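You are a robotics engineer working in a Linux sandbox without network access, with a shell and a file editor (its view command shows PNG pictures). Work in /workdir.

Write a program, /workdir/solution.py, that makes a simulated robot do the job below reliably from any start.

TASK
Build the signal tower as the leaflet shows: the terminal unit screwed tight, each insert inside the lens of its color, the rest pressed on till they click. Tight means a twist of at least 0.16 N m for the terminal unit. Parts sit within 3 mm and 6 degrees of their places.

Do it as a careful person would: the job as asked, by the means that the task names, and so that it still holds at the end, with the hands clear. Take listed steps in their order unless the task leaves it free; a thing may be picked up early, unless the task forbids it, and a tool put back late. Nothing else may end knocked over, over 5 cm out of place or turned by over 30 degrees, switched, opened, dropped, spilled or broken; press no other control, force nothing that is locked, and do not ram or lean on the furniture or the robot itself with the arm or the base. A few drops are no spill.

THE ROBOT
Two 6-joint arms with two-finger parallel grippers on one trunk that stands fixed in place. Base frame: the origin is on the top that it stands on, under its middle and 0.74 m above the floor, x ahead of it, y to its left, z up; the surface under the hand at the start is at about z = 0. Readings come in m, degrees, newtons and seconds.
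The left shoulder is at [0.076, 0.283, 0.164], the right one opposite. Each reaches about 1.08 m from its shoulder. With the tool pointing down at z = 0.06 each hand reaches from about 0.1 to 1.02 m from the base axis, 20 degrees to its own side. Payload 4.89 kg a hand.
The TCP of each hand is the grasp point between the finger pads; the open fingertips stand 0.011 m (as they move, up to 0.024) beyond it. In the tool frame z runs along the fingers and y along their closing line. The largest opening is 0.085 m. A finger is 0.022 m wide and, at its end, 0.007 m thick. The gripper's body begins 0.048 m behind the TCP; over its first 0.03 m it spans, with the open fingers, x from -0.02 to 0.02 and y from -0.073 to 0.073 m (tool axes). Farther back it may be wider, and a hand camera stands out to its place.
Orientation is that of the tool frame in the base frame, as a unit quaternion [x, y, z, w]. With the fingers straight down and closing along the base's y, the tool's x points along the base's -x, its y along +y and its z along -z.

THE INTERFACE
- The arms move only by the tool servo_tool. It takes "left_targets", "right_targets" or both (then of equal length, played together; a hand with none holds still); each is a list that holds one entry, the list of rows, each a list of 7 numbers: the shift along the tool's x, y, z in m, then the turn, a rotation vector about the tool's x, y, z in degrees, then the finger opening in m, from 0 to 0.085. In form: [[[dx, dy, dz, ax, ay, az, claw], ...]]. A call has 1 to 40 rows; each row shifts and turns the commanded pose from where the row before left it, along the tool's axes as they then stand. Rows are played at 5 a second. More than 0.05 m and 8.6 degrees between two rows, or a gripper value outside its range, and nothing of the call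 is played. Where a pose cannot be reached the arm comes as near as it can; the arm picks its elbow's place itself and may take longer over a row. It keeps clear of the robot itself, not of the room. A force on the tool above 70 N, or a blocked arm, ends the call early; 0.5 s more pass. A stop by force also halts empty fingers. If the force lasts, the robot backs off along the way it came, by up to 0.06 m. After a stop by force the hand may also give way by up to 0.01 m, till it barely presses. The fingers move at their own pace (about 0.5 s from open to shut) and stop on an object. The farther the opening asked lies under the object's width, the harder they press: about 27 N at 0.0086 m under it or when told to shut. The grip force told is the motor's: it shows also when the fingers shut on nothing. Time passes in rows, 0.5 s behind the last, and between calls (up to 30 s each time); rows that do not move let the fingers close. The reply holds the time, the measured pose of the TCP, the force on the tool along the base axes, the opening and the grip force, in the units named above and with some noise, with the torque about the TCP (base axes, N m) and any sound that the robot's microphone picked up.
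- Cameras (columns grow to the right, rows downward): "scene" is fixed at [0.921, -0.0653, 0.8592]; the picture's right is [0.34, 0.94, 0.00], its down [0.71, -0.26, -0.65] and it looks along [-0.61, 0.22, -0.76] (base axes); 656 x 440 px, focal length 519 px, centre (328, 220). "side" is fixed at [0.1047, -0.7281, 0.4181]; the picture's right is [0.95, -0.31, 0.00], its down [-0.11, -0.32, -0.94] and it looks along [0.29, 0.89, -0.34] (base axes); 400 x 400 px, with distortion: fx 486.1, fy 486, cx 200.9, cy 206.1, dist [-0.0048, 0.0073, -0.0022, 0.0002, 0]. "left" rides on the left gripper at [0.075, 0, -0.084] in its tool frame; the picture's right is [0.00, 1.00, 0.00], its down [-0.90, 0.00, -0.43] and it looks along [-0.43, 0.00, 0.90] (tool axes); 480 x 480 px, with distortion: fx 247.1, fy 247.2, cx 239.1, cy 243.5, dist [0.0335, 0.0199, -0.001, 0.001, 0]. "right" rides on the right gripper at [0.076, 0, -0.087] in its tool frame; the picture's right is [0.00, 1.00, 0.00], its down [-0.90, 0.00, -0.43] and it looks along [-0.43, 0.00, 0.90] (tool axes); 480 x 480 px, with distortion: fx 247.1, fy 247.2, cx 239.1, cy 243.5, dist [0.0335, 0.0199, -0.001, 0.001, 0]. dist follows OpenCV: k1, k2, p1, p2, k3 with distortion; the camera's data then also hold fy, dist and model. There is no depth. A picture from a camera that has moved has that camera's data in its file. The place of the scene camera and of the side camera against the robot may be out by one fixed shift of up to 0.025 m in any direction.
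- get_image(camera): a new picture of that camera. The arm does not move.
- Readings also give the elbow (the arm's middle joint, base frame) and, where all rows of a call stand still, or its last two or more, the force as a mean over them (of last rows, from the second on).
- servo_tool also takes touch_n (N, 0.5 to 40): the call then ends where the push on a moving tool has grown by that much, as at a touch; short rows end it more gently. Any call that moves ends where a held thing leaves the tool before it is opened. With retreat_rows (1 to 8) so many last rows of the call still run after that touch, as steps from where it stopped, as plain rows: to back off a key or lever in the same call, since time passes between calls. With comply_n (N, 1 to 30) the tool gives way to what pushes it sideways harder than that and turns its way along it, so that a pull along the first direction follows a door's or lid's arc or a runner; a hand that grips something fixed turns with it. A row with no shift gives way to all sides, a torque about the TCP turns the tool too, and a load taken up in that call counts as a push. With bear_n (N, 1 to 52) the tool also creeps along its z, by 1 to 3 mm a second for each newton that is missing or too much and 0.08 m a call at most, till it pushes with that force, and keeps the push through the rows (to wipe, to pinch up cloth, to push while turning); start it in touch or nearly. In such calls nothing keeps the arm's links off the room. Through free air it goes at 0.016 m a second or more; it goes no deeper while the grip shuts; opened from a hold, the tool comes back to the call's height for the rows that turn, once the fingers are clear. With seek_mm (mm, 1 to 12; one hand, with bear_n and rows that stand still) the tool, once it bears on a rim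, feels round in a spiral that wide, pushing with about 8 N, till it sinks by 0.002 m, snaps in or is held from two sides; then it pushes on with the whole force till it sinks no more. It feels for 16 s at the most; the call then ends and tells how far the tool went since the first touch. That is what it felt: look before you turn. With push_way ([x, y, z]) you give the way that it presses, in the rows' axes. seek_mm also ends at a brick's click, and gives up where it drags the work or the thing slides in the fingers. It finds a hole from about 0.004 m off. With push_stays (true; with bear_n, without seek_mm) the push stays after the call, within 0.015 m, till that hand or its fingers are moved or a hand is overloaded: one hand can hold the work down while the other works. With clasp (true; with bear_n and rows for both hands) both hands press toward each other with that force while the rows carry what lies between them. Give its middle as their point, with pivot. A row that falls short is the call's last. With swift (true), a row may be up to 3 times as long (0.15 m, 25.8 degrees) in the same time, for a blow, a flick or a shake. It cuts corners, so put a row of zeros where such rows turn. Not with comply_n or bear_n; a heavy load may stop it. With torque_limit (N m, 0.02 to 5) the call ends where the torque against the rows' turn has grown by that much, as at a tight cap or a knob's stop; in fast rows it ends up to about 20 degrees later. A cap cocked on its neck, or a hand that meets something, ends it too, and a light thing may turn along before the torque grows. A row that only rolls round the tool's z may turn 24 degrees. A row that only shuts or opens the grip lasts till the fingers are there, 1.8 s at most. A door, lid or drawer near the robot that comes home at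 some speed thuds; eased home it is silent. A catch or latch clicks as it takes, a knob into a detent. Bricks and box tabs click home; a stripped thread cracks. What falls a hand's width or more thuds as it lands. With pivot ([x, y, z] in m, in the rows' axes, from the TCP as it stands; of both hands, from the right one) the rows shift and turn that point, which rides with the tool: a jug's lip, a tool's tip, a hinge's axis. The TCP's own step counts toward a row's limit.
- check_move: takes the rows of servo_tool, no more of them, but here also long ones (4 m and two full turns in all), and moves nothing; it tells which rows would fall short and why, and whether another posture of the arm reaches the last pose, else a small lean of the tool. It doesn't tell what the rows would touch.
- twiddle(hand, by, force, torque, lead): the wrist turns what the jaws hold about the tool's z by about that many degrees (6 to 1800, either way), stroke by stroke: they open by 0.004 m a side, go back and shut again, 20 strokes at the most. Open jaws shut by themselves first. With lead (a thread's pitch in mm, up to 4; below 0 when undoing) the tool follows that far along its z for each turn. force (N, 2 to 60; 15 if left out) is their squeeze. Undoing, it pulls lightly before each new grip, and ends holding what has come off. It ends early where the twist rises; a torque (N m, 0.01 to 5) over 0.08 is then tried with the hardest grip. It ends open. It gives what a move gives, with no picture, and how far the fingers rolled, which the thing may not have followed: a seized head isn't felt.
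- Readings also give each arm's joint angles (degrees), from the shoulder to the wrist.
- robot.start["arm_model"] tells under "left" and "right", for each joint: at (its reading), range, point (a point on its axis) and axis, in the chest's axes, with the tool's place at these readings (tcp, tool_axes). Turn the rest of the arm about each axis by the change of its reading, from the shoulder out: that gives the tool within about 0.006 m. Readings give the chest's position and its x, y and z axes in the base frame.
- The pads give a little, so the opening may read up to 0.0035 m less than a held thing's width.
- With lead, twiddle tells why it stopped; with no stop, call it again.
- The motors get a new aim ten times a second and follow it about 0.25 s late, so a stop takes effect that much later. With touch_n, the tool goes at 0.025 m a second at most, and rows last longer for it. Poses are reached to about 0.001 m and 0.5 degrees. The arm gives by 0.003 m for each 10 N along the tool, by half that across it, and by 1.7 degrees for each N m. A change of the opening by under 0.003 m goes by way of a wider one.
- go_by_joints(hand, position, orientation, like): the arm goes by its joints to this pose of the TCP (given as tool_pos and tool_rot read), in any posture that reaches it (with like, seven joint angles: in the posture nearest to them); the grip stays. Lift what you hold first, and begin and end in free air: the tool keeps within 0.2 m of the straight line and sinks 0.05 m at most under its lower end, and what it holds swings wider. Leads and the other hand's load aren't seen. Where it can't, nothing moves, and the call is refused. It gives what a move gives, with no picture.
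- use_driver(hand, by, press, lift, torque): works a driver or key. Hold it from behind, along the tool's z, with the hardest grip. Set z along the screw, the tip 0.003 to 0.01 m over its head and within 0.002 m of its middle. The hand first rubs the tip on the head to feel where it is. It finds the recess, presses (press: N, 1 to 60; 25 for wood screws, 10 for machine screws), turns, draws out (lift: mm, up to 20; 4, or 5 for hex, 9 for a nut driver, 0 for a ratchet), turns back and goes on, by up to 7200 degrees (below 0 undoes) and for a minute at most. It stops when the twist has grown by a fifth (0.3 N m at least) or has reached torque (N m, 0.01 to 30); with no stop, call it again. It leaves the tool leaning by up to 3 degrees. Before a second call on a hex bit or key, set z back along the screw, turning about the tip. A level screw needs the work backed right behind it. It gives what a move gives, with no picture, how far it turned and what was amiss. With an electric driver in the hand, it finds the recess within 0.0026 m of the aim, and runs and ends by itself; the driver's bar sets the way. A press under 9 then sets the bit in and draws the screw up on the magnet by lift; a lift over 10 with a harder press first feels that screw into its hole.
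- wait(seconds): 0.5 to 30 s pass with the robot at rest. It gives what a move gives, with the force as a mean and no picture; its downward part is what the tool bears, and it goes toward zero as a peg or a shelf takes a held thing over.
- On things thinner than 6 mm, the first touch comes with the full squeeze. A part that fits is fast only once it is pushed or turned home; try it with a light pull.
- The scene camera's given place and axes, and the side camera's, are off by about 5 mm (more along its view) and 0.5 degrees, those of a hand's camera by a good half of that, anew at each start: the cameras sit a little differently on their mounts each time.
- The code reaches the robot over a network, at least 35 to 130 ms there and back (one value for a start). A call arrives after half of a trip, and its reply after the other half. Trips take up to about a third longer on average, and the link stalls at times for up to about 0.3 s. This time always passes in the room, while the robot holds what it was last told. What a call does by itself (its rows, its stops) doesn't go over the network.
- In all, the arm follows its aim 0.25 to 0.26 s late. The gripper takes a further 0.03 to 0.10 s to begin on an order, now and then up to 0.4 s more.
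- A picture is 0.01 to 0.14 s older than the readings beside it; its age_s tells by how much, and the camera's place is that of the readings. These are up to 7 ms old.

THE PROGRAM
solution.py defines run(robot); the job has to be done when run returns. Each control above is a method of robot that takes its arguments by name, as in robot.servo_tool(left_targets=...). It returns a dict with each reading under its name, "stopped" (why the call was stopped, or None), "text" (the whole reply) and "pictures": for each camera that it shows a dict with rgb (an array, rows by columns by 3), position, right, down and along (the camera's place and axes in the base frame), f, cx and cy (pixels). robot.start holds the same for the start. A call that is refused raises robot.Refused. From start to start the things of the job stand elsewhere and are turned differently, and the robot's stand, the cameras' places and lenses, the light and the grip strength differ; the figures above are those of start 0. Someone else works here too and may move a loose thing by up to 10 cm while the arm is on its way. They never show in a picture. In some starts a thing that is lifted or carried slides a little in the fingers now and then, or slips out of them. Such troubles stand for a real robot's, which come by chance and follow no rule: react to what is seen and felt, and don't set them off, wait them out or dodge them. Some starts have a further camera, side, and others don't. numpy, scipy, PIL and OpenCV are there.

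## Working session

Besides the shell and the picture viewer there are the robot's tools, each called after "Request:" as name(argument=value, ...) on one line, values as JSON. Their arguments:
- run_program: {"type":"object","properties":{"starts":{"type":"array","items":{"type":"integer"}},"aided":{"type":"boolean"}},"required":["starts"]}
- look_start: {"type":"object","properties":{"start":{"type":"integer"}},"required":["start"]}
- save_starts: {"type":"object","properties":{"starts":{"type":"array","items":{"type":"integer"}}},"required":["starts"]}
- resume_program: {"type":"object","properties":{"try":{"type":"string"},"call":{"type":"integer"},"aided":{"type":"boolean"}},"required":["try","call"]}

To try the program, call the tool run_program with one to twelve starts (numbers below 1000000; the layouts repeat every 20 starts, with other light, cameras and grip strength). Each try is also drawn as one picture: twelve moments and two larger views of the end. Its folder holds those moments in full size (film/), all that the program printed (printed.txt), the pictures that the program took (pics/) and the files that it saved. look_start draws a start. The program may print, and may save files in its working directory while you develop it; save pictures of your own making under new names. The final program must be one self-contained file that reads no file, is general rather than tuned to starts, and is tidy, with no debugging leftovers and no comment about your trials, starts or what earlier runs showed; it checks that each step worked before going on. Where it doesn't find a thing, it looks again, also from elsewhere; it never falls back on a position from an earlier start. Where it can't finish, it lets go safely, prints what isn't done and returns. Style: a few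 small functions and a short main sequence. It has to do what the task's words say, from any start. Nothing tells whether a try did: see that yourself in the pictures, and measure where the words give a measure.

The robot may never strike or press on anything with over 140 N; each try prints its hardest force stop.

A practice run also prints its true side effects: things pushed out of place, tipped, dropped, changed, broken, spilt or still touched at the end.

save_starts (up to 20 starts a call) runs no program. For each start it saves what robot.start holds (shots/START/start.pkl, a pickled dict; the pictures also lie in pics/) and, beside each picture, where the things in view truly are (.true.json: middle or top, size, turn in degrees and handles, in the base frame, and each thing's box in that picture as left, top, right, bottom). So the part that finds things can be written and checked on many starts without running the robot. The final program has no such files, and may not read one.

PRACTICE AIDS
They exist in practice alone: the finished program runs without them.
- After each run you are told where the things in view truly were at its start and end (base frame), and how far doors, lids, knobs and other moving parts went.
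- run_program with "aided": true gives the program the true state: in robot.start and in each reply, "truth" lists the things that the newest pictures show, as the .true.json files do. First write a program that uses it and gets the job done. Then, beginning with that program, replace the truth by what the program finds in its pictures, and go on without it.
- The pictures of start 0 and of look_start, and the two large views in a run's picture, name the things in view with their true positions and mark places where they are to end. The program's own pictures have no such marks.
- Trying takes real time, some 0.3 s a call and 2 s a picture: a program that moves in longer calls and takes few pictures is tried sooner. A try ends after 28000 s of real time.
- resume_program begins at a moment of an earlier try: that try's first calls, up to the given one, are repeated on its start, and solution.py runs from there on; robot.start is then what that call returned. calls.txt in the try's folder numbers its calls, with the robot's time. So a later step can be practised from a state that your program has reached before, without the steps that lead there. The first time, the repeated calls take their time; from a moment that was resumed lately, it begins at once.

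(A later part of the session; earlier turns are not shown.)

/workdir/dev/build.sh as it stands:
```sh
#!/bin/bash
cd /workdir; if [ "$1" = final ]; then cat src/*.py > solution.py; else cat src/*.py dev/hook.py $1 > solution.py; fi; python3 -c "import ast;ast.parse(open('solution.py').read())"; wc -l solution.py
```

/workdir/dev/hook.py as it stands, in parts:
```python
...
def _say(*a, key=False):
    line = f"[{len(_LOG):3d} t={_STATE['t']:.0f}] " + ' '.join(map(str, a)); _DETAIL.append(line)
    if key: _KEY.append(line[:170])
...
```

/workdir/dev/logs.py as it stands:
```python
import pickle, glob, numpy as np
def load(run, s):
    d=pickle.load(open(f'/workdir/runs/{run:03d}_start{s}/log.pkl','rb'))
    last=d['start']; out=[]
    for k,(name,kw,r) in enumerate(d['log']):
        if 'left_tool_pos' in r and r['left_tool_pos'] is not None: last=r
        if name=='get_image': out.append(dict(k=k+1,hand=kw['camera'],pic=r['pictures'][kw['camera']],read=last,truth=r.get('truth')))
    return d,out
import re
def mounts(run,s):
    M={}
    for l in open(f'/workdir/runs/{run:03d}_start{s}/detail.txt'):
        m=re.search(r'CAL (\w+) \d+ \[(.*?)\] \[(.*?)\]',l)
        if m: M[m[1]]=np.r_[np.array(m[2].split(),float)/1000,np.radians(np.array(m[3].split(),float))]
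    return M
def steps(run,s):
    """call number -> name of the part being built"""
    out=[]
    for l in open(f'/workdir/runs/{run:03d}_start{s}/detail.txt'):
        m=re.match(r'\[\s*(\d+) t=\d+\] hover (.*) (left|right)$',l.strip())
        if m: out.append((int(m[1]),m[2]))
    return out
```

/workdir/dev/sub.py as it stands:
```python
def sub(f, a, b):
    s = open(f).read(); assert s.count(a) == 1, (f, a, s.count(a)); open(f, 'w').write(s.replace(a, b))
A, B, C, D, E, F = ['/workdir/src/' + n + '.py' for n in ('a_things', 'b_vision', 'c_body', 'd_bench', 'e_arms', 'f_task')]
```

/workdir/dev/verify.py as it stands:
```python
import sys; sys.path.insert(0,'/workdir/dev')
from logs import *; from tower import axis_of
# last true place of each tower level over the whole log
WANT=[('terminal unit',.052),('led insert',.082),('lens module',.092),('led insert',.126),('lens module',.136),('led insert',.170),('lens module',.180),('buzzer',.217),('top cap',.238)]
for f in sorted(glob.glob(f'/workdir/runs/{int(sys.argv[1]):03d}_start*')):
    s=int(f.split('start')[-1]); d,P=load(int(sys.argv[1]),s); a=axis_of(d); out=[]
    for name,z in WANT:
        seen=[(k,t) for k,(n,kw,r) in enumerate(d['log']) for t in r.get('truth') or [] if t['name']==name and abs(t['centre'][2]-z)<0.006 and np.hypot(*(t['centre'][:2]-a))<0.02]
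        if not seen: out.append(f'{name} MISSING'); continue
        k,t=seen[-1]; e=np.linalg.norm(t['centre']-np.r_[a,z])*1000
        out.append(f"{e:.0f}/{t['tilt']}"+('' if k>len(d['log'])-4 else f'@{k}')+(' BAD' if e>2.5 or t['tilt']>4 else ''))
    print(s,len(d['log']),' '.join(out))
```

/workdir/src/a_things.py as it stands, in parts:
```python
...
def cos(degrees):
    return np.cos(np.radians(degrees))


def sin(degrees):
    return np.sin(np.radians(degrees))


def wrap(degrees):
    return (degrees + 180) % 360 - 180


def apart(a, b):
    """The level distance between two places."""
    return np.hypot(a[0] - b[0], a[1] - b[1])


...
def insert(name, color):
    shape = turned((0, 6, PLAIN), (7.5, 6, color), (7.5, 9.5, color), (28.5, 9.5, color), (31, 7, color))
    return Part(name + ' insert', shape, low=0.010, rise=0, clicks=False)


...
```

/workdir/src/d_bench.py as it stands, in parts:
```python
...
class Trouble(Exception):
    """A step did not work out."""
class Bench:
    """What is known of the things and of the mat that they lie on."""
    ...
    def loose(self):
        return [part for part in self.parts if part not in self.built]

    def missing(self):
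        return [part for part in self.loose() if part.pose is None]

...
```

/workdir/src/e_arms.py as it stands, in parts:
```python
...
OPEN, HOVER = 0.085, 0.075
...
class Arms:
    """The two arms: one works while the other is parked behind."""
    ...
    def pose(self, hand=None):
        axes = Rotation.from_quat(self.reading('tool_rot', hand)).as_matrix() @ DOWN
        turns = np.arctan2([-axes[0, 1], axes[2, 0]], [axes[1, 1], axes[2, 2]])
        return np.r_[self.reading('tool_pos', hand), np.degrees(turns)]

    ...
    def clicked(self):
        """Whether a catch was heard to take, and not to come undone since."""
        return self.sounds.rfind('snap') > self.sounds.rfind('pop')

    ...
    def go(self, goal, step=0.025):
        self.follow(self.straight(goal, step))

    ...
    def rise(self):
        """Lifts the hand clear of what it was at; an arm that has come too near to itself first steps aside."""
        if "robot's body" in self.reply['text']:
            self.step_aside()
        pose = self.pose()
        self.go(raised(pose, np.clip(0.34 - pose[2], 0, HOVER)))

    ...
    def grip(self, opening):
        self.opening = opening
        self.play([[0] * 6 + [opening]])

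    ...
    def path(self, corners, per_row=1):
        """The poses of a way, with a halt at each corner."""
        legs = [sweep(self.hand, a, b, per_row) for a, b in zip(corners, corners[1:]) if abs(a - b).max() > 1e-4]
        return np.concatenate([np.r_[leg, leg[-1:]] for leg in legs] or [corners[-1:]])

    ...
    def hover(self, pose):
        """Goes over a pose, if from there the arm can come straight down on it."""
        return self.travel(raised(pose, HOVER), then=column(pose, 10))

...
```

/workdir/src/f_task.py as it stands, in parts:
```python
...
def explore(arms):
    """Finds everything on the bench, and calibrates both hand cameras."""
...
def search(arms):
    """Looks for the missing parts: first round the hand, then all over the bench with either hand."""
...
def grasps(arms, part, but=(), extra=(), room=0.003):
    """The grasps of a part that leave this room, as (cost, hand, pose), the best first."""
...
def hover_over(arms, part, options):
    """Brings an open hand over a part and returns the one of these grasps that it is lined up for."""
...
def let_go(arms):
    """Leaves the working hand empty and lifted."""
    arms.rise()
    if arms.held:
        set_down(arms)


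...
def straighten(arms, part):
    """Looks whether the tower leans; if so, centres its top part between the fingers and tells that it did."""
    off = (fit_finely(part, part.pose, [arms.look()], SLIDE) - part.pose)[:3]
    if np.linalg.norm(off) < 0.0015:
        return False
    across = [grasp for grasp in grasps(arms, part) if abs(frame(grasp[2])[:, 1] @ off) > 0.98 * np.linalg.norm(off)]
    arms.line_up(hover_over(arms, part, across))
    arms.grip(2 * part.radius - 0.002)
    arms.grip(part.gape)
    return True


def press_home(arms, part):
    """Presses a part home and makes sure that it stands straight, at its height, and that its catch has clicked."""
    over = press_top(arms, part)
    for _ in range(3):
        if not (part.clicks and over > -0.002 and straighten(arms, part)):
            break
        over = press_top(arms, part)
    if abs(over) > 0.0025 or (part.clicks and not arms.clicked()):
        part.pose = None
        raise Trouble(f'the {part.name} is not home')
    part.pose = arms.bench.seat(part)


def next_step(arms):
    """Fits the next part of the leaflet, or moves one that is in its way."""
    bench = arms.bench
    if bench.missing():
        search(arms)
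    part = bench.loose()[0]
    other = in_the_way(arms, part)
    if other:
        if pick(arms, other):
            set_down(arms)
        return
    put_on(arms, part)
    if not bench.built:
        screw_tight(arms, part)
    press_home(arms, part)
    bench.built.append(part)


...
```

Request:
run_program(starts=[0,1,2,3,5,7,8,10,13,15,16,18], aided=true)

```text
start 0: the program ran to its end; ended at 599 s after 320 calls; force stops 0; side effects: none; picture: runs/039_start0/film.png
truly, at the start (base frame, m): led insert middle [0.435, 0.139, 0.016], turned 86.0 degrees; led insert middle [0.392, 0.283, 0.016], turned -23.0 degrees; led insert middle [0.345, 0.268, 0.016], turned -13.0 degrees; terminal unit middle [0.137, 0.122, 0.022], turned -35.0 degrees; lens module middle [0.434, -0.265, 0.026], turned -169.0 degrees; lens module middle [0.338, -0.165, 0.026], turned 75.0 degrees; lens module middle [0.412, 0.212, 0.026], turned 38.0 degrees; buzzer middle [0.265, 0.322, 0.019], turned -108.0 degrees; top cap middle [0.323, 0.027, 0.01], turned -7.0 degrees; leaflet middle [0.569, 0.498, 0.133], turned -78.0 degrees; lamp stand middle [0.38, 0.44, 0.006], turned -90.0 degrees
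truly, at the end (base frame, m): led insert middle [0.309, 0.15, 0.082], turned 101.0 degrees; led insert middle [0.31, 0.15, 0.126], turned -23.0 degrees; led insert middle [0.31, 0.15, 0.17], turned -13.0 degrees; terminal unit middle [0.31, 0.15, 0.052], turned -17.0 degrees; lens module middle [0.31, 0.15, 0.092], turned -124.0 degrees; lens module middle [0.31, 0.15, 0.136], turned 104.0 degrees; lens module middle [0.31, 0.15, 0.18], turned 39.0 degrees; buzzer middle [0.31, 0.15, 0.217], turned -122.0 degrees; top cap middle [0.31, 0.15, 0.238], turned 8.0 degrees
1 drops, 1 retries
[283 t=539] SEARCH  right
[317 t=594] >>> The signal tower is built.
[320 t=599] cpu 73.2

start 1: the program ran to its end; ended at 724 s after 390 calls; force stops 0; side effects: none; picture: runs/039_start1/film.png
truly, at the start (base frame, m): led insert middle [0.262, -0.115, 0.016], turned -2.0 degrees; led insert middle [0.019, 0.251, 0.016], turned 77.0 degrees; terminal unit middle [0.307, 0.091, 0.022], turned 112.0 degrees; lens module middle [0.174, -0.097, 0.026], turned -168.0 degrees; lens module middle [0.307, -0.17, 0.026], turned -4.0 degrees; lens module middle [0.216, -0.406, 0.026], turned 8.0 degrees; buzzer middle [0.138, 0.154, 0.019], turned -29.0 degrees; top cap middle [0.496, -0.172, 0.01], turned -175.0 degrees; leaflet middle [0.478, 0.32, 0.133], turned -90.0 degrees; lamp stand middle [0.33, 0.29, 0.006], turned -90.0 degrees
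truly, at the end (base frame, m): led insert middle [0.26, 0.0, 0.082], turned 13.0 degrees; led insert middle [0.26, 0.0, 0.17], turned 64.0 degrees; terminal unit middle [0.26, 0.0, 0.052], turned 115.0 degrees; lens module middle [0.26, 0.0, 0.092], turned -168.0 degrees; lens module middle [0.26, 0.0, 0.136], turned 26.0 degrees; lens module middle [0.26, 0.0, 0.18], turned 113.0 degrees; buzzer middle [0.26, 0.0, 0.217], turned 54.0 degrees; top cap middle [0.26, 0.0, 0.238], turned -175.0 degrees; leaflet middle [0.478, 0.32, 0.133], turned -90.0 degrees; lamp stand middle [0.33, 0.29, 0.006], turned -90.0 degrees
2 drops, 3 retries
[336 t=632] >>> the buzzer is not as it was; trying again
[387 t=720] >>> The signal tower is built.
[390 t=724] cpu 86.2

start 2: the program ran to its end; ended at 797 s after 408 calls; force stops 0; side effects: none; picture: runs/039_start2/film.png
truly, at the start (base frame, m): led insert middle [0.412, 0.259, 0.016], turned 92.0 degrees; led insert middle [0.229, 0.345, 0.016], turned -141.0 degrees; led insert middle [0.248, 0.048, 0.016], turned -134.0 degrees; terminal unit middle [0.389, -0.01, 0.022], turned 57.0 degrees; lens module middle [0.399, -0.314, 0.026], turned -89.0 degrees; lens module middle [0.158, -0.124, 0.026], turned -55.0 degrees; lens module middle [0.163, -0.229, 0.026], turned 68.0 degrees; buzzer middle [0.067, 0.225, 0.019], turned 80.0 degrees; top cap middle [0.316, -0.269, 0.01], turned -89.0 degrees; leaflet middle [0.582, 0.124, 0.133], turned -96.0 degrees
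truly, at the end (base frame, m): led insert middle [0.26, -0.051, 0.082], turned 91.0 degrees; led insert middle [0.26, -0.05, 0.126], turned -170.0 degrees; led insert middle [0.26, -0.05, 0.17], turned -148.0 degrees; terminal unit middle [0.26, -0.05, 0.052], turned 123.0 degrees; lens module middle [0.26, -0.05, 0.092], turned -35.0 degrees; lens module middle [0.26, -0.05, 0.136], turned -55.0 degrees; lens module middle [0.26, -0.05, 0.18], turned 83.0 degrees; buzzer middle [0.26, -0.05, 0.217], turned -48.0 degrees; top cap middle [0.26, -0.05, 0.238], turned -43.0 degrees
3 drops, 5 retries
[349 t=693] SETDOWN buzzer right
[405 t=794] >>> The signal tower is built.
[408 t=797] cpu 99.8

start 3: the program ran to its end; ended at 656 s after 356 calls; force stops 0; side effects: none; picture: runs/039_start3/film.png
truly, at the start (base frame, m): led insert middle [0.324, 0.145, 0.016], turned -176.0 degrees; led insert middle [0.226, -0.024, 0.016], turned 20.0 degrees; led insert middle [0.435, -0.024, 0.016], turned 9.0 degrees; terminal unit middle [0.352, -0.152, 0.022], turned -8.0 degrees; lens module middle [0.476, -0.188, 0.026], turned 46.0 degrees; lens module middle [0.439, -0.395, 0.026], turned -172.0 degrees; lens module middle [0.364, 0.076, 0.026], turned 2.0 degrees; buzzer middle [0.181, 0.233, 0.019], turned 32.0 degrees; top cap middle [0.074, -0.194, 0.01], turned -178.0 degrees; leaflet middle [0.609, 0.286, 0.133], turned -92.0 degrees; lamp stand middle [0.38, 0.24, 0.006], turned -90.0 degrees
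truly, at the end (base frame, m): led insert middle [0.31, -0.05, 0.082], turned 168.0 degrees; led insert middle [0.309, -0.05, 0.126], turned -6.0 degrees; led insert middle [0.31, -0.051, 0.17], turned 9.0 degrees; terminal unit middle [0.31, -0.05, 0.052], turned 24.0 degrees; lens module middle [0.31, -0.05, 0.092], turned 76.0 degrees; lens module middle [0.31, -0.05, 0.136], turned -112.0 degrees; lens module middle [0.31, -0.05, 0.18], turned 3.0 degrees; buzzer middle [0.31, -0.05, 0.217], turned 2.0 degrees; top cap middle [0.31, -0.05, 0.238], turned 172.0 degrees
2 drops, 3 retries
[319 t=601] SEARCH  right
[353 t=653] >>> The signal tower is built.
[356 t=656] cpu 79.9

start 5: the program ran to its end; ended at 783 s after 429 calls; force stops 0; side effects: none; picture: runs/039_start5/film.png
truly, at the start (base frame, m): led insert middle [0.229, 0.103, 0.016], turned 45.0 degrees; led insert middle [0.191, 0.339, 0.016], turned -136.0 degrees; led insert middle [0.224, 0.419, 0.016], turned 34.0 degrees; terminal unit middle [0.154, 0.215, 0.022], turned -113.0 degrees; lens module middle [0.356, -0.31, 0.026], turned -148.0 degrees; lens module middle [0.057, -0.097, 0.026], turned 153.0 degrees; lens module middle [0.284, -0.146, 0.026], turned -70.0 degrees; buzzer middle [0.111, 0.032, 0.019], turned 76.0 degrees; top cap middle [0.136, -0.31, 0.01], turned -107.0 degrees; leaflet middle [0.539, 0.169, 0.133], turned -81.0 degrees
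truly, at the end (base frame, m): led insert middle [0.21, 0.001, 0.082], turned 46.0 degrees; led insert middle [0.21, 0.0, 0.126], turned -151.0 degrees; led insert middle [0.21, 0.0, 0.17], turned -159.0 degrees; terminal unit middle [0.21, 0.0, 0.052], turned -99.0 degrees; lens module middle [0.21, 0.0, 0.092], turned -86.0 degrees; lens module middle [0.21, 0.0, 0.136], turned 139.0 degrees; lens module middle [0.21, 0.0, 0.18], turned -76.0 degrees; buzzer middle [0.21, 0.0, 0.217], turned 90.0 degrees; top cap middle [0.21, 0.001, 0.238], turned -46.0 degrees
2 drops, 4 retries
[411 t=760] STACK top cap seen [ 1.7 -0.4] q 0.96 (0.4,0.7,239|0) [0, 0, 0, 0, 0, 0]
[426 t=779] >>> The signal tower is built.
[429 t=783] cpu 91.6

start 7: the program ran to its end; ended at 1689 s after 895 calls; force stops 0; side effects: st lamp red on the floor; picture: runs/039_start7/film.png
truly, at the start (base frame, m): led insert middle [0.264, 0.149, 0.016], turned 69.0 degrees; led insert middle [0.179, 0.335, 0.016], turned 35.0 degrees; led insert middle [0.31, 0.181, 0.016], turned 137.0 degrees; terminal unit middle [0.437, 0.007, 0.022], turned 88.0 degrees; lens module middle [0.358, -0.147, 0.026], turned -42.0 degrees; lens module middle [0.164, -0.026, 0.026], turned 62.0 degrees; lens module middle [0.277, -0.311, 0.026], turned 37.0 degrees; buzzer middle [0.466, 0.133, 0.019], turned -106.0 degrees; top cap middle [0.461, -0.073, 0.01], turned -114.0 degrees; leaflet middle [0.66, 0.309, 0.133], turned -93.0 degrees; lamp stand middle [0.38, 0.34, 0.006], turned -90.0 degrees
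truly, at the end (base frame, m): led insert middle [0.31, 0.05, 0.082], turned -31.0 degrees; led insert middle [0.309, 0.05, 0.126], turned -25.0 degrees; led insert middle [0.733, 0.897, -0.73], turned 24.0 degrees; terminal unit middle [0.31, 0.05, 0.052], turned 120.0 degrees; lens module middle [0.31, 0.05, 0.092], turned -19.0 degrees; lens module middle [0.31, 0.05, 0.136], turned 78.0 degrees; lens module middle [0.314, 0.14, 0.027], turned -42.0 degrees; buzzer middle [0.466, 0.133, 0.019], turned -106.0 degrees; top cap middle [0.461, -0.073, 0.01], turned -114.0 degrees; lamp stand middle [0.381, 0.341, 0.006], turned -90.0 degrees; leaflet middle [0.66, 0.309, 0.133], turned -93.0 degrees
4 drops, 18 retries
[892 t=1677] >>> not found: red insert; trying again
[892 t=1677] >>> Stopped: the red insert could not be fitted. Not fitted: red insert, red lens, buzzer, top cap.
[895 t=1689] cpu 350.6

start 8: the program ran to its end; ended at 783 s after 406 calls; force stops 0; side effects: none; picture: runs/039_start8/film.png
truly, at the start (base frame, m): led insert middle [0.025, 0.269, 0.016], turned -28.0 degrees; led insert middle [0.172, 0.145, 0.016], turned 29.0 degrees; led insert middle [0.328, 0.082, 0.016], turned -131.0 degrees; terminal unit middle [0.104, -0.101, 0.022], turned -38.0 degrees; lens module middle [0.125, -0.247, 0.026], turned 65.0 degrees; lens module middle [0.449, -0.236, 0.026], turned -11.0 degrees; lens module middle [0.272, -0.138, 0.026], turned 36.0 degrees; buzzer middle [0.316, 0.459, 0.019], turned 132.0 degrees; top cap middle [0.346, -0.43, 0.01], turned 150.0 degrees; leaflet middle [0.552, 0.304, 0.133], turned -80.0 degrees; lamp stand middle [0.33, 0.29, 0.006], turned -90.0 degrees
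truly, at the end (base frame, m): led insert middle [0.26, 0.0, 0.082], turned -49.0 degrees; led insert middle [0.259, 0.0, 0.126], turned 29.0 degrees; led insert middle [0.26, 0.0, 0.17], turned -141.0 degrees; terminal unit middle [0.26, 0.0, 0.052], turned -80.0 degrees; lens module middle [0.26, 0.0, 0.092], turned 95.0 degrees; lens module middle [0.26, 0.0, 0.136], turned -11.0 degrees; lens module middle [0.26, 0.0, 0.18], turned 51.0 degrees; buzzer middle [0.26, 0.0, 0.217], turned 148.0 degrees; top cap middle [0.26, 0.0, 0.238], turned -143.0 degrees
2 drops, 4 retries
[369 t=725] SEARCH  right
[403 t=778] >>> The signal tower is built.
[406 t=782] cpu 88.0

start 10: the program ran to its end; ended at 617 s after 341 calls; force stops 0; side effects: none; picture: runs/039_start10/film.png
truly, at the start (base frame, m): led insert middle [0.334, -0.008, 0.016], turned 79.0 degrees; led insert middle [0.291, 0.091, 0.016], turned 95.0 degrees; led insert middle [0.461, 0.142, 0.016], turned 0.0 degrees; terminal unit middle [0.141, 0.283, 0.022], turned -176.0 degrees; lens module middle [0.266, -0.202, 0.026], turned -165.0 degrees; lens module middle [0.361, -0.208, 0.026], turned 91.0 degrees; lens module middle [0.355, 0.107, 0.026], turned -80.0 degrees; buzzer middle [0.109, -0.019, 0.019], turned -117.0 degrees; top cap middle [0.362, -0.094, 0.01], turned 165.0 degrees; leaflet middle [0.626, 0.151, 0.133], turned -87.0 degrees; lamp stand middle [0.33, 0.29, 0.006], turned -90.0 degrees
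truly, at the end (base frame, m): led insert middle [0.26, 0.0, 0.082], turned 79.0 degrees; led insert middle [0.26, 0.0, 0.126], turned 95.0 degrees; led insert middle [0.26, 0.0, 0.17], turned 0.0 degrees; terminal unit middle [0.26, 0.0, 0.052], turned 157.0 degrees; lens module middle [0.26, 0.0, 0.092], turned -135.0 degrees; lens module middle [0.26, 0.0, 0.136], turned 123.0 degrees; lens module middle [0.26, 0.0, 0.18], turned -80.0 degrees; buzzer middle [0.26, 0.0, 0.217], turned -134.0 degrees; top cap middle [0.26, 0.0, 0.238], turned 34.0 degrees
2 drops, 2 retries
[304 t=561] SEARCH  right
[338 t=614] >>> The signal tower is built.
[341 t=617] cpu 75.9

start 13: the program ran to its end; ended at 957 s after 493 calls; force stops 0; side effects: none; picture: runs/039_start13/film.png
truly, at the start (base frame, m): led insert middle [0.274, 0.158, 0.016], turned 100.0 degrees; led insert middle [0.313, 0.178, 0.016], turned 68.0 degrees; led insert middle [0.294, 0.31, 0.016], turned -124.0 degrees; terminal unit middle [0.142, 0.14, 0.022], turned -137.0 degrees; lens module middle [0.035, -0.155, 0.026], turned 135.0 degrees; lens module middle [0.027, -0.247, 0.026], turned 84.0 degrees; lens module middle [0.248, 0.045, 0.026], turned 152.0 degrees; buzzer middle [0.099, 0.248, 0.019], turned -49.0 degrees; top cap middle [0.241, -0.209, 0.01], turned -127.0 degrees; leaflet middle [0.484, 0.281, 0.133], turned -93.0 degrees; lamp stand middle [0.23, 0.29, 0.006], turned -90.0 degrees
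truly, at the end (base frame, m): led insert middle [0.159, 0.0, 0.082], turned 100.0 degrees; led insert middle [0.16, 0.001, 0.126], turned -72.0 degrees; led insert middle [0.16, 0.0, 0.17], turned 124.0 degrees; terminal unit middle [0.16, 0.0, 0.052], turned -120.0 degrees; lens module middle [0.16, 0.0, 0.092], turned 134.0 degrees; lens module middle [0.16, 0.0, 0.136], turned 114.0 degrees; lens module middle [0.16, 0.0, 0.18], turned 137.0 degrees; buzzer middle [0.16, 0.0, 0.217], turned -66.0 degrees; top cap middle [0.16, 0.0, 0.238], turned -97.0 degrees
2 drops, 5 retries
[378 t=751] SEARCH  right
[490 t=953] >>> The signal tower is built.
[493 t=957] cpu 172.2

start 15: the program ran to its end; ended at 731 s after 382 calls; force stops 0; side effects: none; picture: runs/039_start15/film.png
truly, at the start (base frame, m): led insert middle [0.434, 0.219, 0.016], turned 152.0 degrees; led insert middle [0.404, 0.548, 0.016], turned -100.0 degrees; led insert middle [0.192, 0.224, 0.016], turned 52.0 degrees; terminal unit middle [0.466, 0.093, 0.022], turned 79.0 degrees; lens module middle [0.481, -0.196, 0.026], turned 28.0 degrees; lens module middle [0.184, -0.149, 0.026], turned 80.0 degrees; lens module middle [0.232, -0.006, 0.026], turned -117.0 degrees; buzzer middle [0.181, 0.36, 0.019], turned 117.0 degrees; top cap middle [0.516, -0.092, 0.01], turned -119.0 degrees; leaflet middle [0.568, 0.497, 0.133], turned -85.0 degrees; lamp stand middle [0.38, 0.44, 0.006], turned -90.0 degrees
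truly, at the end (base frame, m): led insert middle [0.31, 0.149, 0.082], turned 152.0 degrees; led insert middle [0.31, 0.149, 0.126], turned -158.0 degrees; led insert middle [0.31, 0.15, 0.17], turned 35.0 degrees; terminal unit middle [0.31, 0.15, 0.052], turned 126.0 degrees; lens module middle [0.31, 0.15, 0.092], turned 72.0 degrees; lens module middle [0.31, 0.15, 0.136], turned 132.0 degrees; lens module middle [0.31, 0.15, 0.18], turned -119.0 degrees; buzzer middle [0.31, 0.15, 0.217], turned 44.0 degrees; top cap middle [0.31, 0.15, 0.238], turned -111.0 degrees; lamp stand middle [0.38, 0.44, 0.006], turned -90.0 degrees; leaflet middle [0.568, 0.497, 0.133], turned -85.0 degrees
3 drops, 5 retries
[353 t=684] >>> the top cap is not as it was; trying again
[379 t=728] >>> The signal tower is built.
[382 t=731] cpu 82.2

start 16: the program ran to its end; ended at 730 s after 373 calls; force stops 0; side effects: none; picture: runs/039_start16/film.png
truly, at the start (base frame, m): led insert middle [0.35, -0.153, 0.016], turned -143.0 degrees; led insert middle [0.277, 0.017, 0.016], turned 143.0 degrees; led insert middle [0.34, 0.323, 0.016], turned -60.0 degrees; terminal unit middle [0.264, 0.327, 0.022], turned 39.0 degrees; lens module middle [0.269, -0.532, 0.026], turned 134.0 degrees; lens module middle [0.209, -0.257, 0.026], turned -176.0 degrees; lens module middle [0.4, -0.269, 0.026], turned 168.0 degrees; buzzer middle [0.212, 0.195, 0.019], turned 69.0 degrees; top cap middle [0.224, -0.371, 0.01], turned -176.0 degrees; leaflet middle [0.516, 0.162, 0.133], turned -89.0 degrees; lamp stand middle [0.33, 0.19, 0.006], turned -90.0 degrees
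truly, at the end (base frame, m): led insert middle [0.26, -0.1, 0.082], turned -127.0 degrees; led insert middle [0.261, -0.095, 0.127], turned 48.0 degrees; led insert middle [0.26, -0.1, 0.17], turned -92.0 degrees; terminal unit middle [0.26, -0.1, 0.052], turned -5.0 degrees; lens module middle [0.26, -0.1, 0.092], turned -121.0 degrees; lens module middle [0.26, -0.1, 0.136], turned -130.0 degrees; lens module middle [0.26, -0.1, 0.18], turned -159.0 degrees; buzzer middle [0.26, -0.1, 0.217], turned 39.0 degrees; top cap middle [0.26, -0.1, 0.238], turned -101.0 degrees
3 drops, 3 retries
[286 t=593] SEARCH  right
[370 t=726] >>> The signal tower is built.
[373 t=730] cpu 92.9

start 18: the program ran to its end; ended at 1047 s after 565 calls; force stops 0; side effects: none; picture: runs/039_start18/film.png
truly, at the start (base frame, m): led insert middle [0.274, 0.322, 0.016], turned -108.0 degrees; led insert middle [0.179, 0.211, 0.016], turned -40.0 degrees; led insert middle [0.373, -0.098, 0.016], turned -160.0 degrees; terminal unit middle [0.108, -0.007, 0.022], turned 175.0 degrees; lens module middle [0.158, -0.248, 0.026], turned -62.0 degrees; lens module middle [0.288, -0.566, 0.026], turned -84.0 degrees; lens module middle [0.264, -0.284, 0.026], turned -29.0 degrees; buzzer middle [0.34, -0.018, 0.019], turned 128.0 degrees; top cap middle [0.408, -0.357, 0.01], turned -130.0 degrees; leaflet middle [0.516, 0.061, 0.133], turned -90.0 degrees; lamp stand middle [0.33, 0.19, 0.006], turned -90.0 degrees
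truly, at the end (base frame, m): led insert middle [0.26, -0.1, 0.082], turned -104.0 degrees; led insert middle [0.26, -0.101, 0.17], turned -145.0 degrees; terminal unit middle [0.26, -0.1, 0.052], turned 133.0 degrees; lens module middle [0.26, -0.1, 0.092], turned 62.0 degrees; lens module middle [0.26, -0.1, 0.136], turned 14.0 degrees; lens module middle [0.26, -0.1, 0.18], turned 35.0 degrees; buzzer middle [0.26, -0.1, 0.217], turned -155.0 degrees; top cap middle [0.261, -0.1, 0.24], turned 116.0 degrees
4 drops, 9 retries
[528 t=993] SEARCH  right
[562 t=1043] >>> The signal tower is built.
[565 t=1047] cpu 156.4
```

```bash
cd /workdir; python3 dev/verify.py 39 | grep -i "bad\|missing"; cat tmp/v8.py | head -20; awk '/PUT ON amber insert/{f=1} /PUT ON red insert/{f=0} f' runs/039_start16/detail.txt | cut -c1-210 | head -50; echo; grep -n "DROP\|heard" runs/039_start7/detail.txt | cut -c1-200 | grep -v snap
```

```text
16 373 0/0 0/0 0/0 5/24 BAD 0/0 0/0 0/0 0/0 0/0
7 895 0/0 0/0 0/0 1/0 0/0 0/0@311 3/0@236 BAD buzzer MISSING top cap MISSING
import sys; sys.path.insert(0,'dev')
from mod import *; from logs import *
run,s,name,a,b=int(sys.argv[1]),int(sys.argv[2]),sys.argv[3],int(sys.argv[4]),int(sys.argv[5])
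d,P=load(run,s); last=None
for k,(n,kw,r) in enumerate(d['log']):
    if not a<=k+1<=b or n=='check_move': continue
    h=kw.get('hand') or kw.get('camera') or ('left' if 'left_targets' in kw else 'right')
    t=[(t['centre'],t['tilt']) for t in r.get('truth') or [] if t['name']==name]
    if t!=last and h+'_tool_pos' in r: print(k+1,n[:5],kw.get('touch_n',''),(pose_of(r,h)*[1000,1000,1000,1,1]).round(),r[h+'_width'],t)
    last=t
[146 t=342] === PUT ON amber insert  right
[146 t=342] hover amber insert  right
[148 t=347]   hover -> right [ 0.2773  0.0168  0.034  30.      0.    ]
[149 t=347]   fine g amber insert [280.3, 17.9, 15.5] yaw 0 lean -180.0 err [3.3, 0.9, -0.5] moved [3.1, 1.2, 0.0, 0.0, 0.0] q 0.16
[152 t=352] servo_tool {'touch_n': 5} [279.1, 15.7, 34.3] F [0.1, -0.2, 0.0] w 0.0428 []
[156 t=356] servo_tool {'touch_n': 15} [277.2, 16.4, 45.4] F [-1.3, 0.2, -0.1] w 0.0186 []
[158 t=358] DROP amber insert [272. -43. 170.] tower [ 260. -100.]
[159 t=360] servo_tool {} [271.7, -41.0, 168.6] F [0.0, 0.0, 0.1] w 0.0 ['heard: thud']
[159 t=360] heard thud
[159 t=360]     TRACK slide amber insert [ 0.4 -0.2 18.4  0.7] -> [ 33.6 -50.   86.5  -0.2] tcp [272. -41. 169.] 
[159 t=360] >>> the amber insert slipped out of the fingers; trying again
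[160 t=361] SEARCH  right
[169 t=372]   find amber insert [237.2, 10.4, 9.5] yaw 6 lean 90.0 err [0.2, 0.4, -0.5] true tilt 90
[169 t=372] === PUT ON amber insert  right
[169 t=372] hover amber insert  right
[171 t=381]   hover -> right [ 0.2212  0.0087  0.0293  5.9886 30.    ]
[172 t=381]   fine g amber insert [232.6, 9.4, 15.5] yaw 6 lean -180.0 err [-4.4, -0.6, 5.5] true tilt 90 moved [-4.6, -1.0, 0.0, 0.0, 0.0] q 0.35
[172 t=381]   fine g amber insert [230.8, 9.4, 9.5] yaw 7 lean -90.0 err [-6.2, -0.6, -0.5] true tilt 90 moved [-6.3, -1.0, 0.0, 1.2, 0.0] q 0.31
[172 t=381]   fine g amber insert [228.5, 9.2, 15.5] err [-8.5, -0.8, 5.5] true tilt 90 moved [-8.7, -1.2, 0.0, 0.0, 0.0] q 0.61
[175 t=386] servo_tool {'touch_n': 5} [222.3, 8.8, 28.2] F [-0.8, 0.5, 0.9] w 0.0435 []
[179 t=390] servo_tool {'touch_n': 15} [220.6, 8.7, 40.1] F [-0.7, -0.1, -0.1] w 0.0187 []
[182 t=395]     TRACK slide amber insert [-5.3  0.3 23.9 60.1] -> [ -5.5   0.5  23.5 -59.8] tcp [ 279. -108.  220.] 
[184 t=399] servo_tool {'touch_n': 3} [278.5, -106.2, 163.9] F [-0.4, -0.5, -0.9] w 0.0187 []
[185 t=403] servo_tool {'touch_n': 7} [278.4, -106.2, 148.4] F [-0.3, 0.6, 0.6] w 0.0187 ['stopped in row 19 (right hand): TOUCH']
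[186 t=407] servo_tool {'bear_n': 7, 'seek_mm': 4} [278.0, -105.1, 142.0] F [0.2, -0.1, 0.6] w 0.0187 ['the right tool went since the first touch: [-0.0003, 0.0012, -0.0058]', 'stopped in row 2 (right hand): it
[187 t=408] top amber insert  right
[192 t=418] servo_tool {'touch_n': 7} [260.2, -99.5, 164.9] F [-0.3, 0.0, -0.2] w 0.0 ['stopped in row 11 (right hand): TOUCH']
[194 t=420] === PUT ON amber lens  right
[194 t=420] hover amber lens  right
[199 t=446]   hover -> left [  0.2088  -0.257    0.0357 300.       0.    ]
[200 t=446]   fine g amber lens [207.1, -252.5, 25.5] yaw 0 lean -180.0 err [-1.9, 4.5, -0.5] moved [-1.6, 4.5, 0.0, 0.0, 0.0] q -0.85
[203 t=451] servo_tool {'touch_n': 5} [209.3, -256.4, 36.2] F [0.0, -0.5, -0.7] w 0.0773 []
[207 t=455] servo_tool {'touch_n': 15} [210.1, -255.6, 47.6] F [-0.2, -0.2, 0.5] w 0.0537 []
[208 t=456]     TRACK slide amber lens [-0.3 -0.3 11.6 -0.3] -> [-0.9 -0.1 29.5 -0.5] tcp [ 210. -255.  124.] 
[209 t=456] DROP amber lens [ 260. -100.  226.] tower [ 260. -100.]
[210 t=460]     TRACK slide amber lens [-0.9 -0.1 29.5 -0.5] -> [ -0.8  -1.2 135.7  -0.1] tcp [260. -98. 228.] 
[210 t=460] >>> the amber lens slipped out of the fingers; trying again
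[211 t=461] SEARCH  left
[220 t=473]   find amber lens [459.1, -411.4, 26.5] yaw 47 lean 90.0 err [0.1, -1.4, -0.5] true tilt 90
[220 t=473] === PUT ON amber lens  left
[220 t=473] hover amber lens  left
[225 t=496]   hover -> right [ 0.4527 -0.4183  0.0384 47.447  30.    ]
[226 t=496]   fine g amber lens [483.4, -387.9, 25.5] yaw 47 lean -180.0 err [24.4, 22.1, -1.5] true tilt 90 moved [24.4, 23.5, 0.0, 0.0, 0.0] q 0.09
[226 t=496]   fine g amber lens [488.0, -387.6, 26.5] yaw -14 lean -90.0 err [29.0, 22.4, -0.5] true tilt 90 moved [28.9, 23.8, 0.0, -61.8, 0.0] q 0.00
[226 t=496]   fine g amber lens [448.7, -421.8, 25.5] err [-10.3, -11.8, -1.5] true tilt 90 moved [-10.4, -10.4, 0.0, 0.0, 0.0] q -0.07
[229 t=502] servo_tool {'touch_n': 5} [453.1, -415.8, 37.4] F [0.6, -0.7, -1.2] w 0.0776 []
[233 t=506] servo_tool {'touch_n': 15} [453.7, -415.2, 50.6] F [-0.1, -0.1, 0.1] w 0.0529 []
[236 t=512]     TRACK slide amber lens [-1.3  0.3 15.3 59.9] -> [ -1.6  -0.4  15.3 -59.8] tcp [256. -89. 225.] 
[238 t=515] servo_tool {'touch_n': 3} [255.8, -86.0, 169.5] F [0.4, 0.2, -0.7] w 0.0529 []
[239 t=519] servo_tool {'touch_n': 3} [257.3, -86.1, 154.5] F [-0.1, -1.1, 0.1] w 0.0529 []

32:[112 t=260] DROP green insert [290. 100. 148.] tower [310.  50.]
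33:[113 t=262] servo_tool {} [290.3, 100.2, 146.8] F [-0.3, 0.8, 0.4] w 0.0001 ['heard: thud']
34:[113 t=262] heard thud
59:[163 t=366] DROP green lens [340. -47. 152.] tower [310.  50.]
60:[164 t=369] servo_tool {} [339.5, -46.4, 151.2] F [1.1, 1.1, -0.5] w 0.0 ['heard: thud']
61:[164 t=369] heard thud
104:[258 t=515] DROP red insert [310. 181. 102.] tower [310.  50.]
128:[312 t=632] DROP red lens [311.  50. 268.] tower [310.  50.]
129:[313 t=636] servo_tool {} [312.8, 50.6, 264.7] F [0.0, -0.1, -0.5] w 0.0001 ['heard: thud, thud']
130:[313 t=636] heard thud, thud
133:[314 t=637] servo_tool {} [312.8, 49.9, 340.5] F [-0.2, 0.0, 0.8] w 0.0001 ['heard: thud']
134:[314 t=637] heard thud
```

```bash
cd /workdir; cp -r src tmp/src_v8; cat > tmp/e6.py <<'EOF'
import sys; sys.path.insert(0,'dev')
from sub import *
sub(F, '''    """Looks whether the tower leans; if so, centres its top part between the fingers and tells that it did."""''',
'''    """Looks whether the tower's top part leans; if so, centres it between the fingers and tells that it did."""''')
sub(F, "        if not (part.clicks and over > -0.002 and straighten(arms, part)):", "        if over < -0.002 or not straighten(arms, part):")
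sub(F, '''def next_step(arms):
    """Fits the next part of the leaflet, or moves one that is in its way."""
    bench = arms.bench
    if bench.missing():
        search(arms)
''', '''def mend_insert(arms):
    """Sets a bare insert straight again, in case that something has fallen on it."""
    bench = arms.bench
    for part in bench.built[-1:]:
        if not part.rise and all(apart(other.pose, part.pose) > 0.02 for other in bench.loose()):
            hover_over(arms, part, [grasp for grasp in grasps(arms, part) if not grasp[2][4]])
            if straighten(arms, part):
                press_home(arms, bench.built.pop())


def next_step(arms):
    """Fits the next part of the leaflet, or moves one that is in its way."""
    bench = arms.bench
    if bench.missing():
        search(arms)
        mend_insert(arms)
''')
sub(F, '''        raise Trouble(f'the {part.name} is not home')
    part.pose = arms.bench.seat(part)
''', '''        raise Trouble(f'the {part.name} is not home')
    part.pose = arms.bench.seat(part)
    arms.bench.built.append(part)
''')
sub(F, '''    press_home(arms, part)
    bench.built.append(part)
''', '''    press_home(arms, part)
''')
sub(F, '''    """Presses a part home and makes sure that it stands straight, at its height, and that its catch has clicked."""''',
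'''    """Presses a part home; it counts as built once it stands straight, at its height, and its catch has clicked."""''')
EOF
python3 tmp/e6.py; cat > dev/exp14.py <<'EOF'
_RNG = np.random.default_rng(int(_time.time()*1000) % 100000)
def _ins(arms, part):
    seat = arms.bench.seat(part)
    t = min([t for t in _STATE['truth'] if t['name'] == 'led insert'], key=lambda t: np.linalg.norm(t['centre'] - seat[:3]))
    return np.round((t['centre'] - seat[:3]) * 1000).astype(int).tolist(), t['tilt']
def _experiment(robot):
    bench = Bench(); arms = Arms(robot, bench); explore(arms)
    done = collections.Counter(); troubled = False
    for n in range(60):
        if len(bench.built) >= 7: break
        try:
            if troubled: let_go(arms)
            troubled = False
            part = bench.built[-1] if bench.built else None
            if part and not part.rise and done[part.name] < 4 and not bench.missing():
                done[part.name] += 1
                seat = bench.seat(part); a = _RNG.uniform(0, 360); d = np.array([cos(a), sin(a), 0, 0, 0])
                yaw = a + 90 if abs(wrap(a + 90 - arms.pose()[3])) < 90 else a - 90
                p = np.array([*seat[:2], seat[2] + 0.0155 - 0.008 + 0.024, yaw, 0])
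                if not arms.hover(p - 0.026 * d): continue
                arms.grip(0.0); arms.go(p - 0.026 * d); arms.go(p + (_RNG.uniform(0.005, 0.012) - 0.017) * d, step=_RNG.choice([0.002, 0.02])); arms.go(p - 0.026 * d); arms.rise()
                before = _ins(arms, part)
                arms.opening = OPEN
                bench.loose()[0].pose = None; search(arms); mend_insert(arms)
                _say('MEND', part.name, before, '->', _ins(arms, part), len(bench.built), key=True)
                continue
            next_step(arms)
        except Trouble as t: _say(t, key=True); troubled = True
    _KEY[:] = [k for k in _KEY if 'SEARCH' not in k and 'STACK' not in k]
EOF
dev/build.sh dev/exp14.py
```

```text
1315 solution.py
```

Request:
run_program(starts=[4,6,11,17], aided=true)

```text
start 4: the program ran to its end; ended at 858 s after 509 calls; force stops 0; side effects: none; picture: runs/040_start4/film.png
truly, at the start (base frame, m): led insert middle [0.236, 0.052, 0.016], turned -176.0 degrees; led insert middle [0.431, 0.243, 0.016], turned 96.0 degrees; led insert middle [0.253, 0.226, 0.016], turned 95.0 degrees; terminal unit middle [0.35, 0.072, 0.022], turned -14.0 degrees; lens module middle [0.3, -0.3, 0.026], turned -170.0 degrees; lens module middle [0.187, -0.099, 0.026], turned 38.0 degrees; lens module middle [0.366, -0.185, 0.026], turned 2.0 degrees; buzzer middle [0.15, 0.144, 0.019], turned -89.0 degrees; top cap middle [0.466, -0.225, 0.01], turned 113.0 degrees; leaflet middle [0.584, 0.199, 0.133], turned -86.0 degrees; lamp stand middle [0.38, 0.24, 0.006], turned -90.0 degrees
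truly, at the end (base frame, m): led insert middle [0.31, -0.05, 0.082], turned 168.0 degrees; led insert middle [0.31, -0.05, 0.126], turned 82.0 degrees; led insert middle [0.311, -0.05, 0.17], turned 68.0 degrees; terminal unit middle [0.31, -0.05, 0.052], turned -56.0 degrees; lens module middle [0.31, -0.05, 0.092], turned -125.0 degrees; lens module middle [0.31, -0.05, 0.136], turned 37.0 degrees; lens module middle [0.31, -0.05, 0.18], turned 18.0 degrees; buzzer middle [0.15, 0.144, 0.019], turned -89.0 degrees; top cap middle [0.466, -0.225, 0.01], turned 113.0 degrees; lamp stand middle [0.38, 0.24, 0.006], turned -90.0 degrees; leaflet middle [0.584, 0.199, 0.133], turned -86.0 degrees
[145 t=334] MEND green insert ([0, 0, 1], 0) -> ([0, 0, 1], 0) 2
[164 t=363] MEND green insert ([0, 0, 1], 0) -> ([0, 0, 1], 0) 2
[183 t=390] MEND green insert ([0, 0, 1], 0) -> ([0, 0, 1], 0) 2
[217 t=439] MEND green insert ([-4, -1, 2], 23) -> ([0, 0, 1], 0) 2
[286 t=543] MEND amber insert ([0, 0, 1], 0) -> ([0, 0, 1], 0) 4
[305 t=569] MEND amber insert ([0, 0, 1], 0) -> ([0, 0, 1], 0) 4
[324 t=597] MEND amber insert ([0, 0, 1], 0) -> ([0, 0, 1], 0) 4
[343 t=623] MEND amber insert ([0, 0, 1], 0) -> ([0, 0, 1], 0) 4
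[412 t=728] MEND red insert ([0, 0, 1], 0) -> ([0, 0, 1], 0) 6
[431 t=752] MEND red insert ([0, 0, 1], 0) -> ([0, 0, 1], 0) 6
[450 t=777] MEND red insert ([-1, -1, 1], 1) -> ([-1, -1, 1], 1) 6
[484 t=820] MEND red insert ([-2, 1, 1], 2) -> ([0, 0, 1], 0) 6
[509 t=858] cpu 112.0

start 6: the program ran to its end; ended at 823 s after 510 calls; force stops 0; side effects: none; picture: runs/040_start6/film.png
truly, at the start (base frame, m): led insert middle [0.088, 0.197, 0.016], turned 100.0 degrees; led insert middle [0.195, 0.13, 0.016], turned -62.0 degrees; led insert middle [0.366, 0.07, 0.016], turned -111.0 degrees; terminal unit middle [0.269, -0.051, 0.022], turned -93.0 degrees; lens module middle [0.168, -0.016, 0.026], turned 72.0 degrees; lens module middle [0.347, -0.2, 0.026], turned 43.0 degrees; lens module middle [0.427, -0.033, 0.026], turned 166.0 degrees; buzzer middle [0.253, 0.263, 0.019], turned 109.0 degrees; top cap middle [0.167, -0.111, 0.01], turned 71.0 degrees; leaflet middle [0.571, 0.334, 0.133], turned -74.0 degrees; lamp stand middle [0.33, 0.34, 0.006], turned -90.0 degrees
truly, at the end (base frame, m): led insert middle [0.26, 0.05, 0.082], turned 68.0 degrees; led insert middle [0.26, 0.049, 0.126], turned -79.0 degrees; led insert middle [0.26, 0.051, 0.17], turned -110.0 degrees; terminal unit middle [0.26, 0.05, 0.052], turned -46.0 degrees; lens module middle [0.26, 0.05, 0.092], turned 72.0 degrees; lens module middle [0.26, 0.05, 0.136], turned 73.0 degrees; lens module middle [0.26, 0.05, 0.18], turned -178.0 degrees; buzzer middle [0.253, 0.263, 0.019], turned 109.0 degrees; top cap middle [0.167, -0.111, 0.01], turned 71.0 degrees; lamp stand middle [0.33, 0.34, 0.006], turned -90.0 degrees
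[145 t=313] MEND green insert ([0, 0, 1], 0) -> ([0, 0, 1], 0) 2
[164 t=340] MEND green insert ([0, 0, 1], 0) -> ([0, 0, 1], 0) 2
[198 t=383] MEND green insert ([-1, 5, 2], 24) -> ([0, -1, 1], 0) 2
[217 t=407] MEND green insert ([0, 0, 1], 0) -> ([0, 0, 1], 0) 2
[302 t=529] MEND amber insert ([-4, 3, 2], 23) -> ([0, 0, 1], 0) 4
[321 t=555] MEND amber insert ([0, 0, 1], 0) -> ([0, 0, 1], 0) 4
[340 t=585] MEND amber insert ([0, 0, 1], 0) -> ([0, 0, 1], 0) 4
[359 t=610] MEND amber insert ([0, -1, 1], 0) -> ([0, -1, 1], 0) 4
[428 t=712] MEND red insert ([0, 0, 1], 0) -> ([0, 0, 1], 0) 6
[447 t=736] MEND red insert ([1, 0, 1], 0) -> ([1, 0, 1], 0) 6
[466 t=760] MEND red insert ([1, 0, 1], 1) -> ([1, 0, 1], 1) 6
[485 t=785] MEND red insert ([0, -1, 1], 1) -> ([0, -1, 1], 1) 6
[510 t=823] cpu 110.9

start 11: the program ran to its end; ended at 1054 s after 636 calls; force stops 0; side effects: none; picture: runs/040_start11/film.png
truly, at the start (base frame, m): led insert middle [0.382, -0.04, 0.016], turned -87.0 degrees; led insert middle [0.403, 0.213, 0.016], turned -25.0 degrees; led insert middle [0.366, 0.045, 0.016], turned -165.0 degrees; terminal unit middle [0.307, 0.112, 0.022], turned 178.0 degrees; lens module middle [0.334, -0.11, 0.026], turned -150.0 degrees; lens module middle [0.264, -0.436, 0.026], turned 179.0 degrees; lens module middle [0.262, -0.304, 0.026], turned -73.0 degrees; buzzer middle [0.235, 0.317, 0.019], turned -145.0 degrees; top cap middle [0.531, -0.199, 0.01], turned 114.0 degrees; leaflet middle [0.595, 0.191, 0.133], turned -92.0 degrees; lamp stand middle [0.33, 0.29, 0.006], turned -90.0 degrees
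truly, at the end (base frame, m): led insert middle [0.26, 0.0, 0.082], turned -74.0 degrees; led insert middle [0.26, 0.0, 0.126], turned -27.0 degrees; led insert middle [0.26, 0.001, 0.17], turned -147.0 degrees; terminal unit middle [0.26, 0.0, 0.052], turned -179.0 degrees; lens module middle [0.26, 0.0, 0.092], turned -137.0 degrees; lens module middle [0.26, 0.0, 0.136], turned -92.0 degrees; lens module middle [0.26, 0.0, 0.18], turned -57.0 degrees; buzzer middle [0.235, 0.317, 0.019], turned -145.0 degrees; top cap middle [0.531, -0.199, 0.01], turned 114.0 degrees; lamp stand middle [0.33, 0.29, 0.006], turned -90.0 degrees; leaflet middle [0.595, 0.191, 0.133], turned -92.0 degrees
[161 t=340] MEND green insert ([-5, 1, 2], 24) -> ([0, 0, 1], 0) 2
[180 t=366] MEND green insert ([0, 0, 1], 0) -> ([0, 0, 1], 0) 2
[199 t=393] MEND green insert ([0, 0, 1], 0) -> ([0, 0, 1], 0) 2
[218 t=422] MEND green insert ([0, 0, 1], 0) -> ([0, 0, 1], 0) 2
[299 t=541] MEND amber insert ([0, 0, 1], 0) -> ([0, 0, 1], 0) 4
[345 t=602] MEND amber insert ([1, -4, 2], 22) -> ([0, 0, 1], 0) 4
[376 t=644] MEND amber insert ([0, 0, 1], 0) -> ([0, 0, 1], 0) 4
[407 t=689] MEND amber insert ([0, 0, 1], 0) -> ([0, 0, 1], 0) 4
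[440 t=742] the red insert is not between the fingers
[444 t=749] the red insert is not as it was
[520 t=877] MEND red insert ([1, -2, 1], 2) -> ([0, 0, 1], 0) 6
[554 t=921] MEND red insert ([4, -3, 2], 23) -> ([0, 0, 1], 0) 6
[588 t=967] MEND red insert ([0, 0, 1], 0) -> ([0, 0, 1], 0) 6
[607 t=994] MEND red insert ([0, 0, 1], 0) -> ([0, 0, 1], 0) 6
[636 t=1054] cpu 136.9

start 17: the program ran to its end; ended at 799 s after 494 calls; force stops 0; side effects: none; picture: runs/040_start17/film.png
truly, at the start (base frame, m): led insert middle [0.317, 0.262, 0.016], turned 77.0 degrees; led insert middle [0.228, 0.255, 0.016], turned -42.0 degrees; led insert middle [0.476, 0.147, 0.016], turned -68.0 degrees; terminal unit middle [0.473, 0.292, 0.022], turned -175.0 degrees; lens module middle [0.267, -0.166, 0.026], turned -28.0 degrees; lens module middle [0.441, -0.081, 0.026], turned 68.0 degrees; lens module middle [0.156, -0.008, 0.026], turned -93.0 degrees; buzzer middle [0.408, 0.041, 0.019], turned 58.0 degrees; top cap middle [0.509, -0.213, 0.01], turned -81.0 degrees; leaflet middle [0.652, 0.291, 0.133], turned -94.0 degrees; lamp stand middle [0.38, 0.34, 0.006], turned -90.0 degrees
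truly, at the end (base frame, m): led insert middle [0.31, 0.05, 0.082], turned 58.0 degrees; led insert middle [0.31, 0.05, 0.126], turned -57.0 degrees; led insert middle [0.31, 0.049, 0.17], turned -70.0 degrees; terminal unit middle [0.31, 0.05, 0.052], turned -172.0 degrees; lens module middle [0.31, 0.05, 0.092], turned -11.0 degrees; lens module middle [0.31, 0.05, 0.136], turned 81.0 degrees; lens module middle [0.31, 0.05, 0.18], turned -108.0 degrees; buzzer middle [0.408, 0.041, 0.019], turned 58.0 degrees; top cap middle [0.509, -0.213, 0.01], turned -81.0 degrees; lamp stand middle [0.38, 0.34, 0.006], turned -90.0 degrees
[145 t=312] MEND green insert ([0, 0, 1], 0) -> ([0, 0, 1], 0) 2
[164 t=339] MEND green insert ([1, 0, 1], 0) -> ([1, 0, 1], 0) 2
[183 t=363] MEND green insert ([0, 0, 1], 0) -> ([0, 0, 1], 0) 2
[202 t=389] MEND green insert ([0, 0, 1], 0) -> ([0, 0, 1], 0) 2
[271 t=489] MEND amber insert ([0, 0, 1], 0) -> ([0, 0, 1], 0) 4
[290 t=515] MEND amber insert ([0, -1, 1], 0) -> ([0, -1, 1], 0) 4
[309 t=539] MEND amber insert ([0, 0, 1], 0) -> ([0, 0, 1], 0) 4
[343 t=583] MEND amber insert ([-2, 4, 2], 23) -> ([0, 0, 1], 0) 4
[412 t=680] MEND red insert ([0, 0, 1], 0) -> ([0, 0, 1], 0) 6
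[431 t=706] MEND red insert ([0, 0, 1], 0) -> ([0, 0, 1], 0) 6
[450 t=734] MEND red insert ([0, 0, 1], 0) -> ([0, 0, 1], 0) 6
[469 t=763] MEND red insert ([0, 0, 1], 0) -> ([0, 0, 1], 0) 6
[494 t=799] cpu 110.0
```

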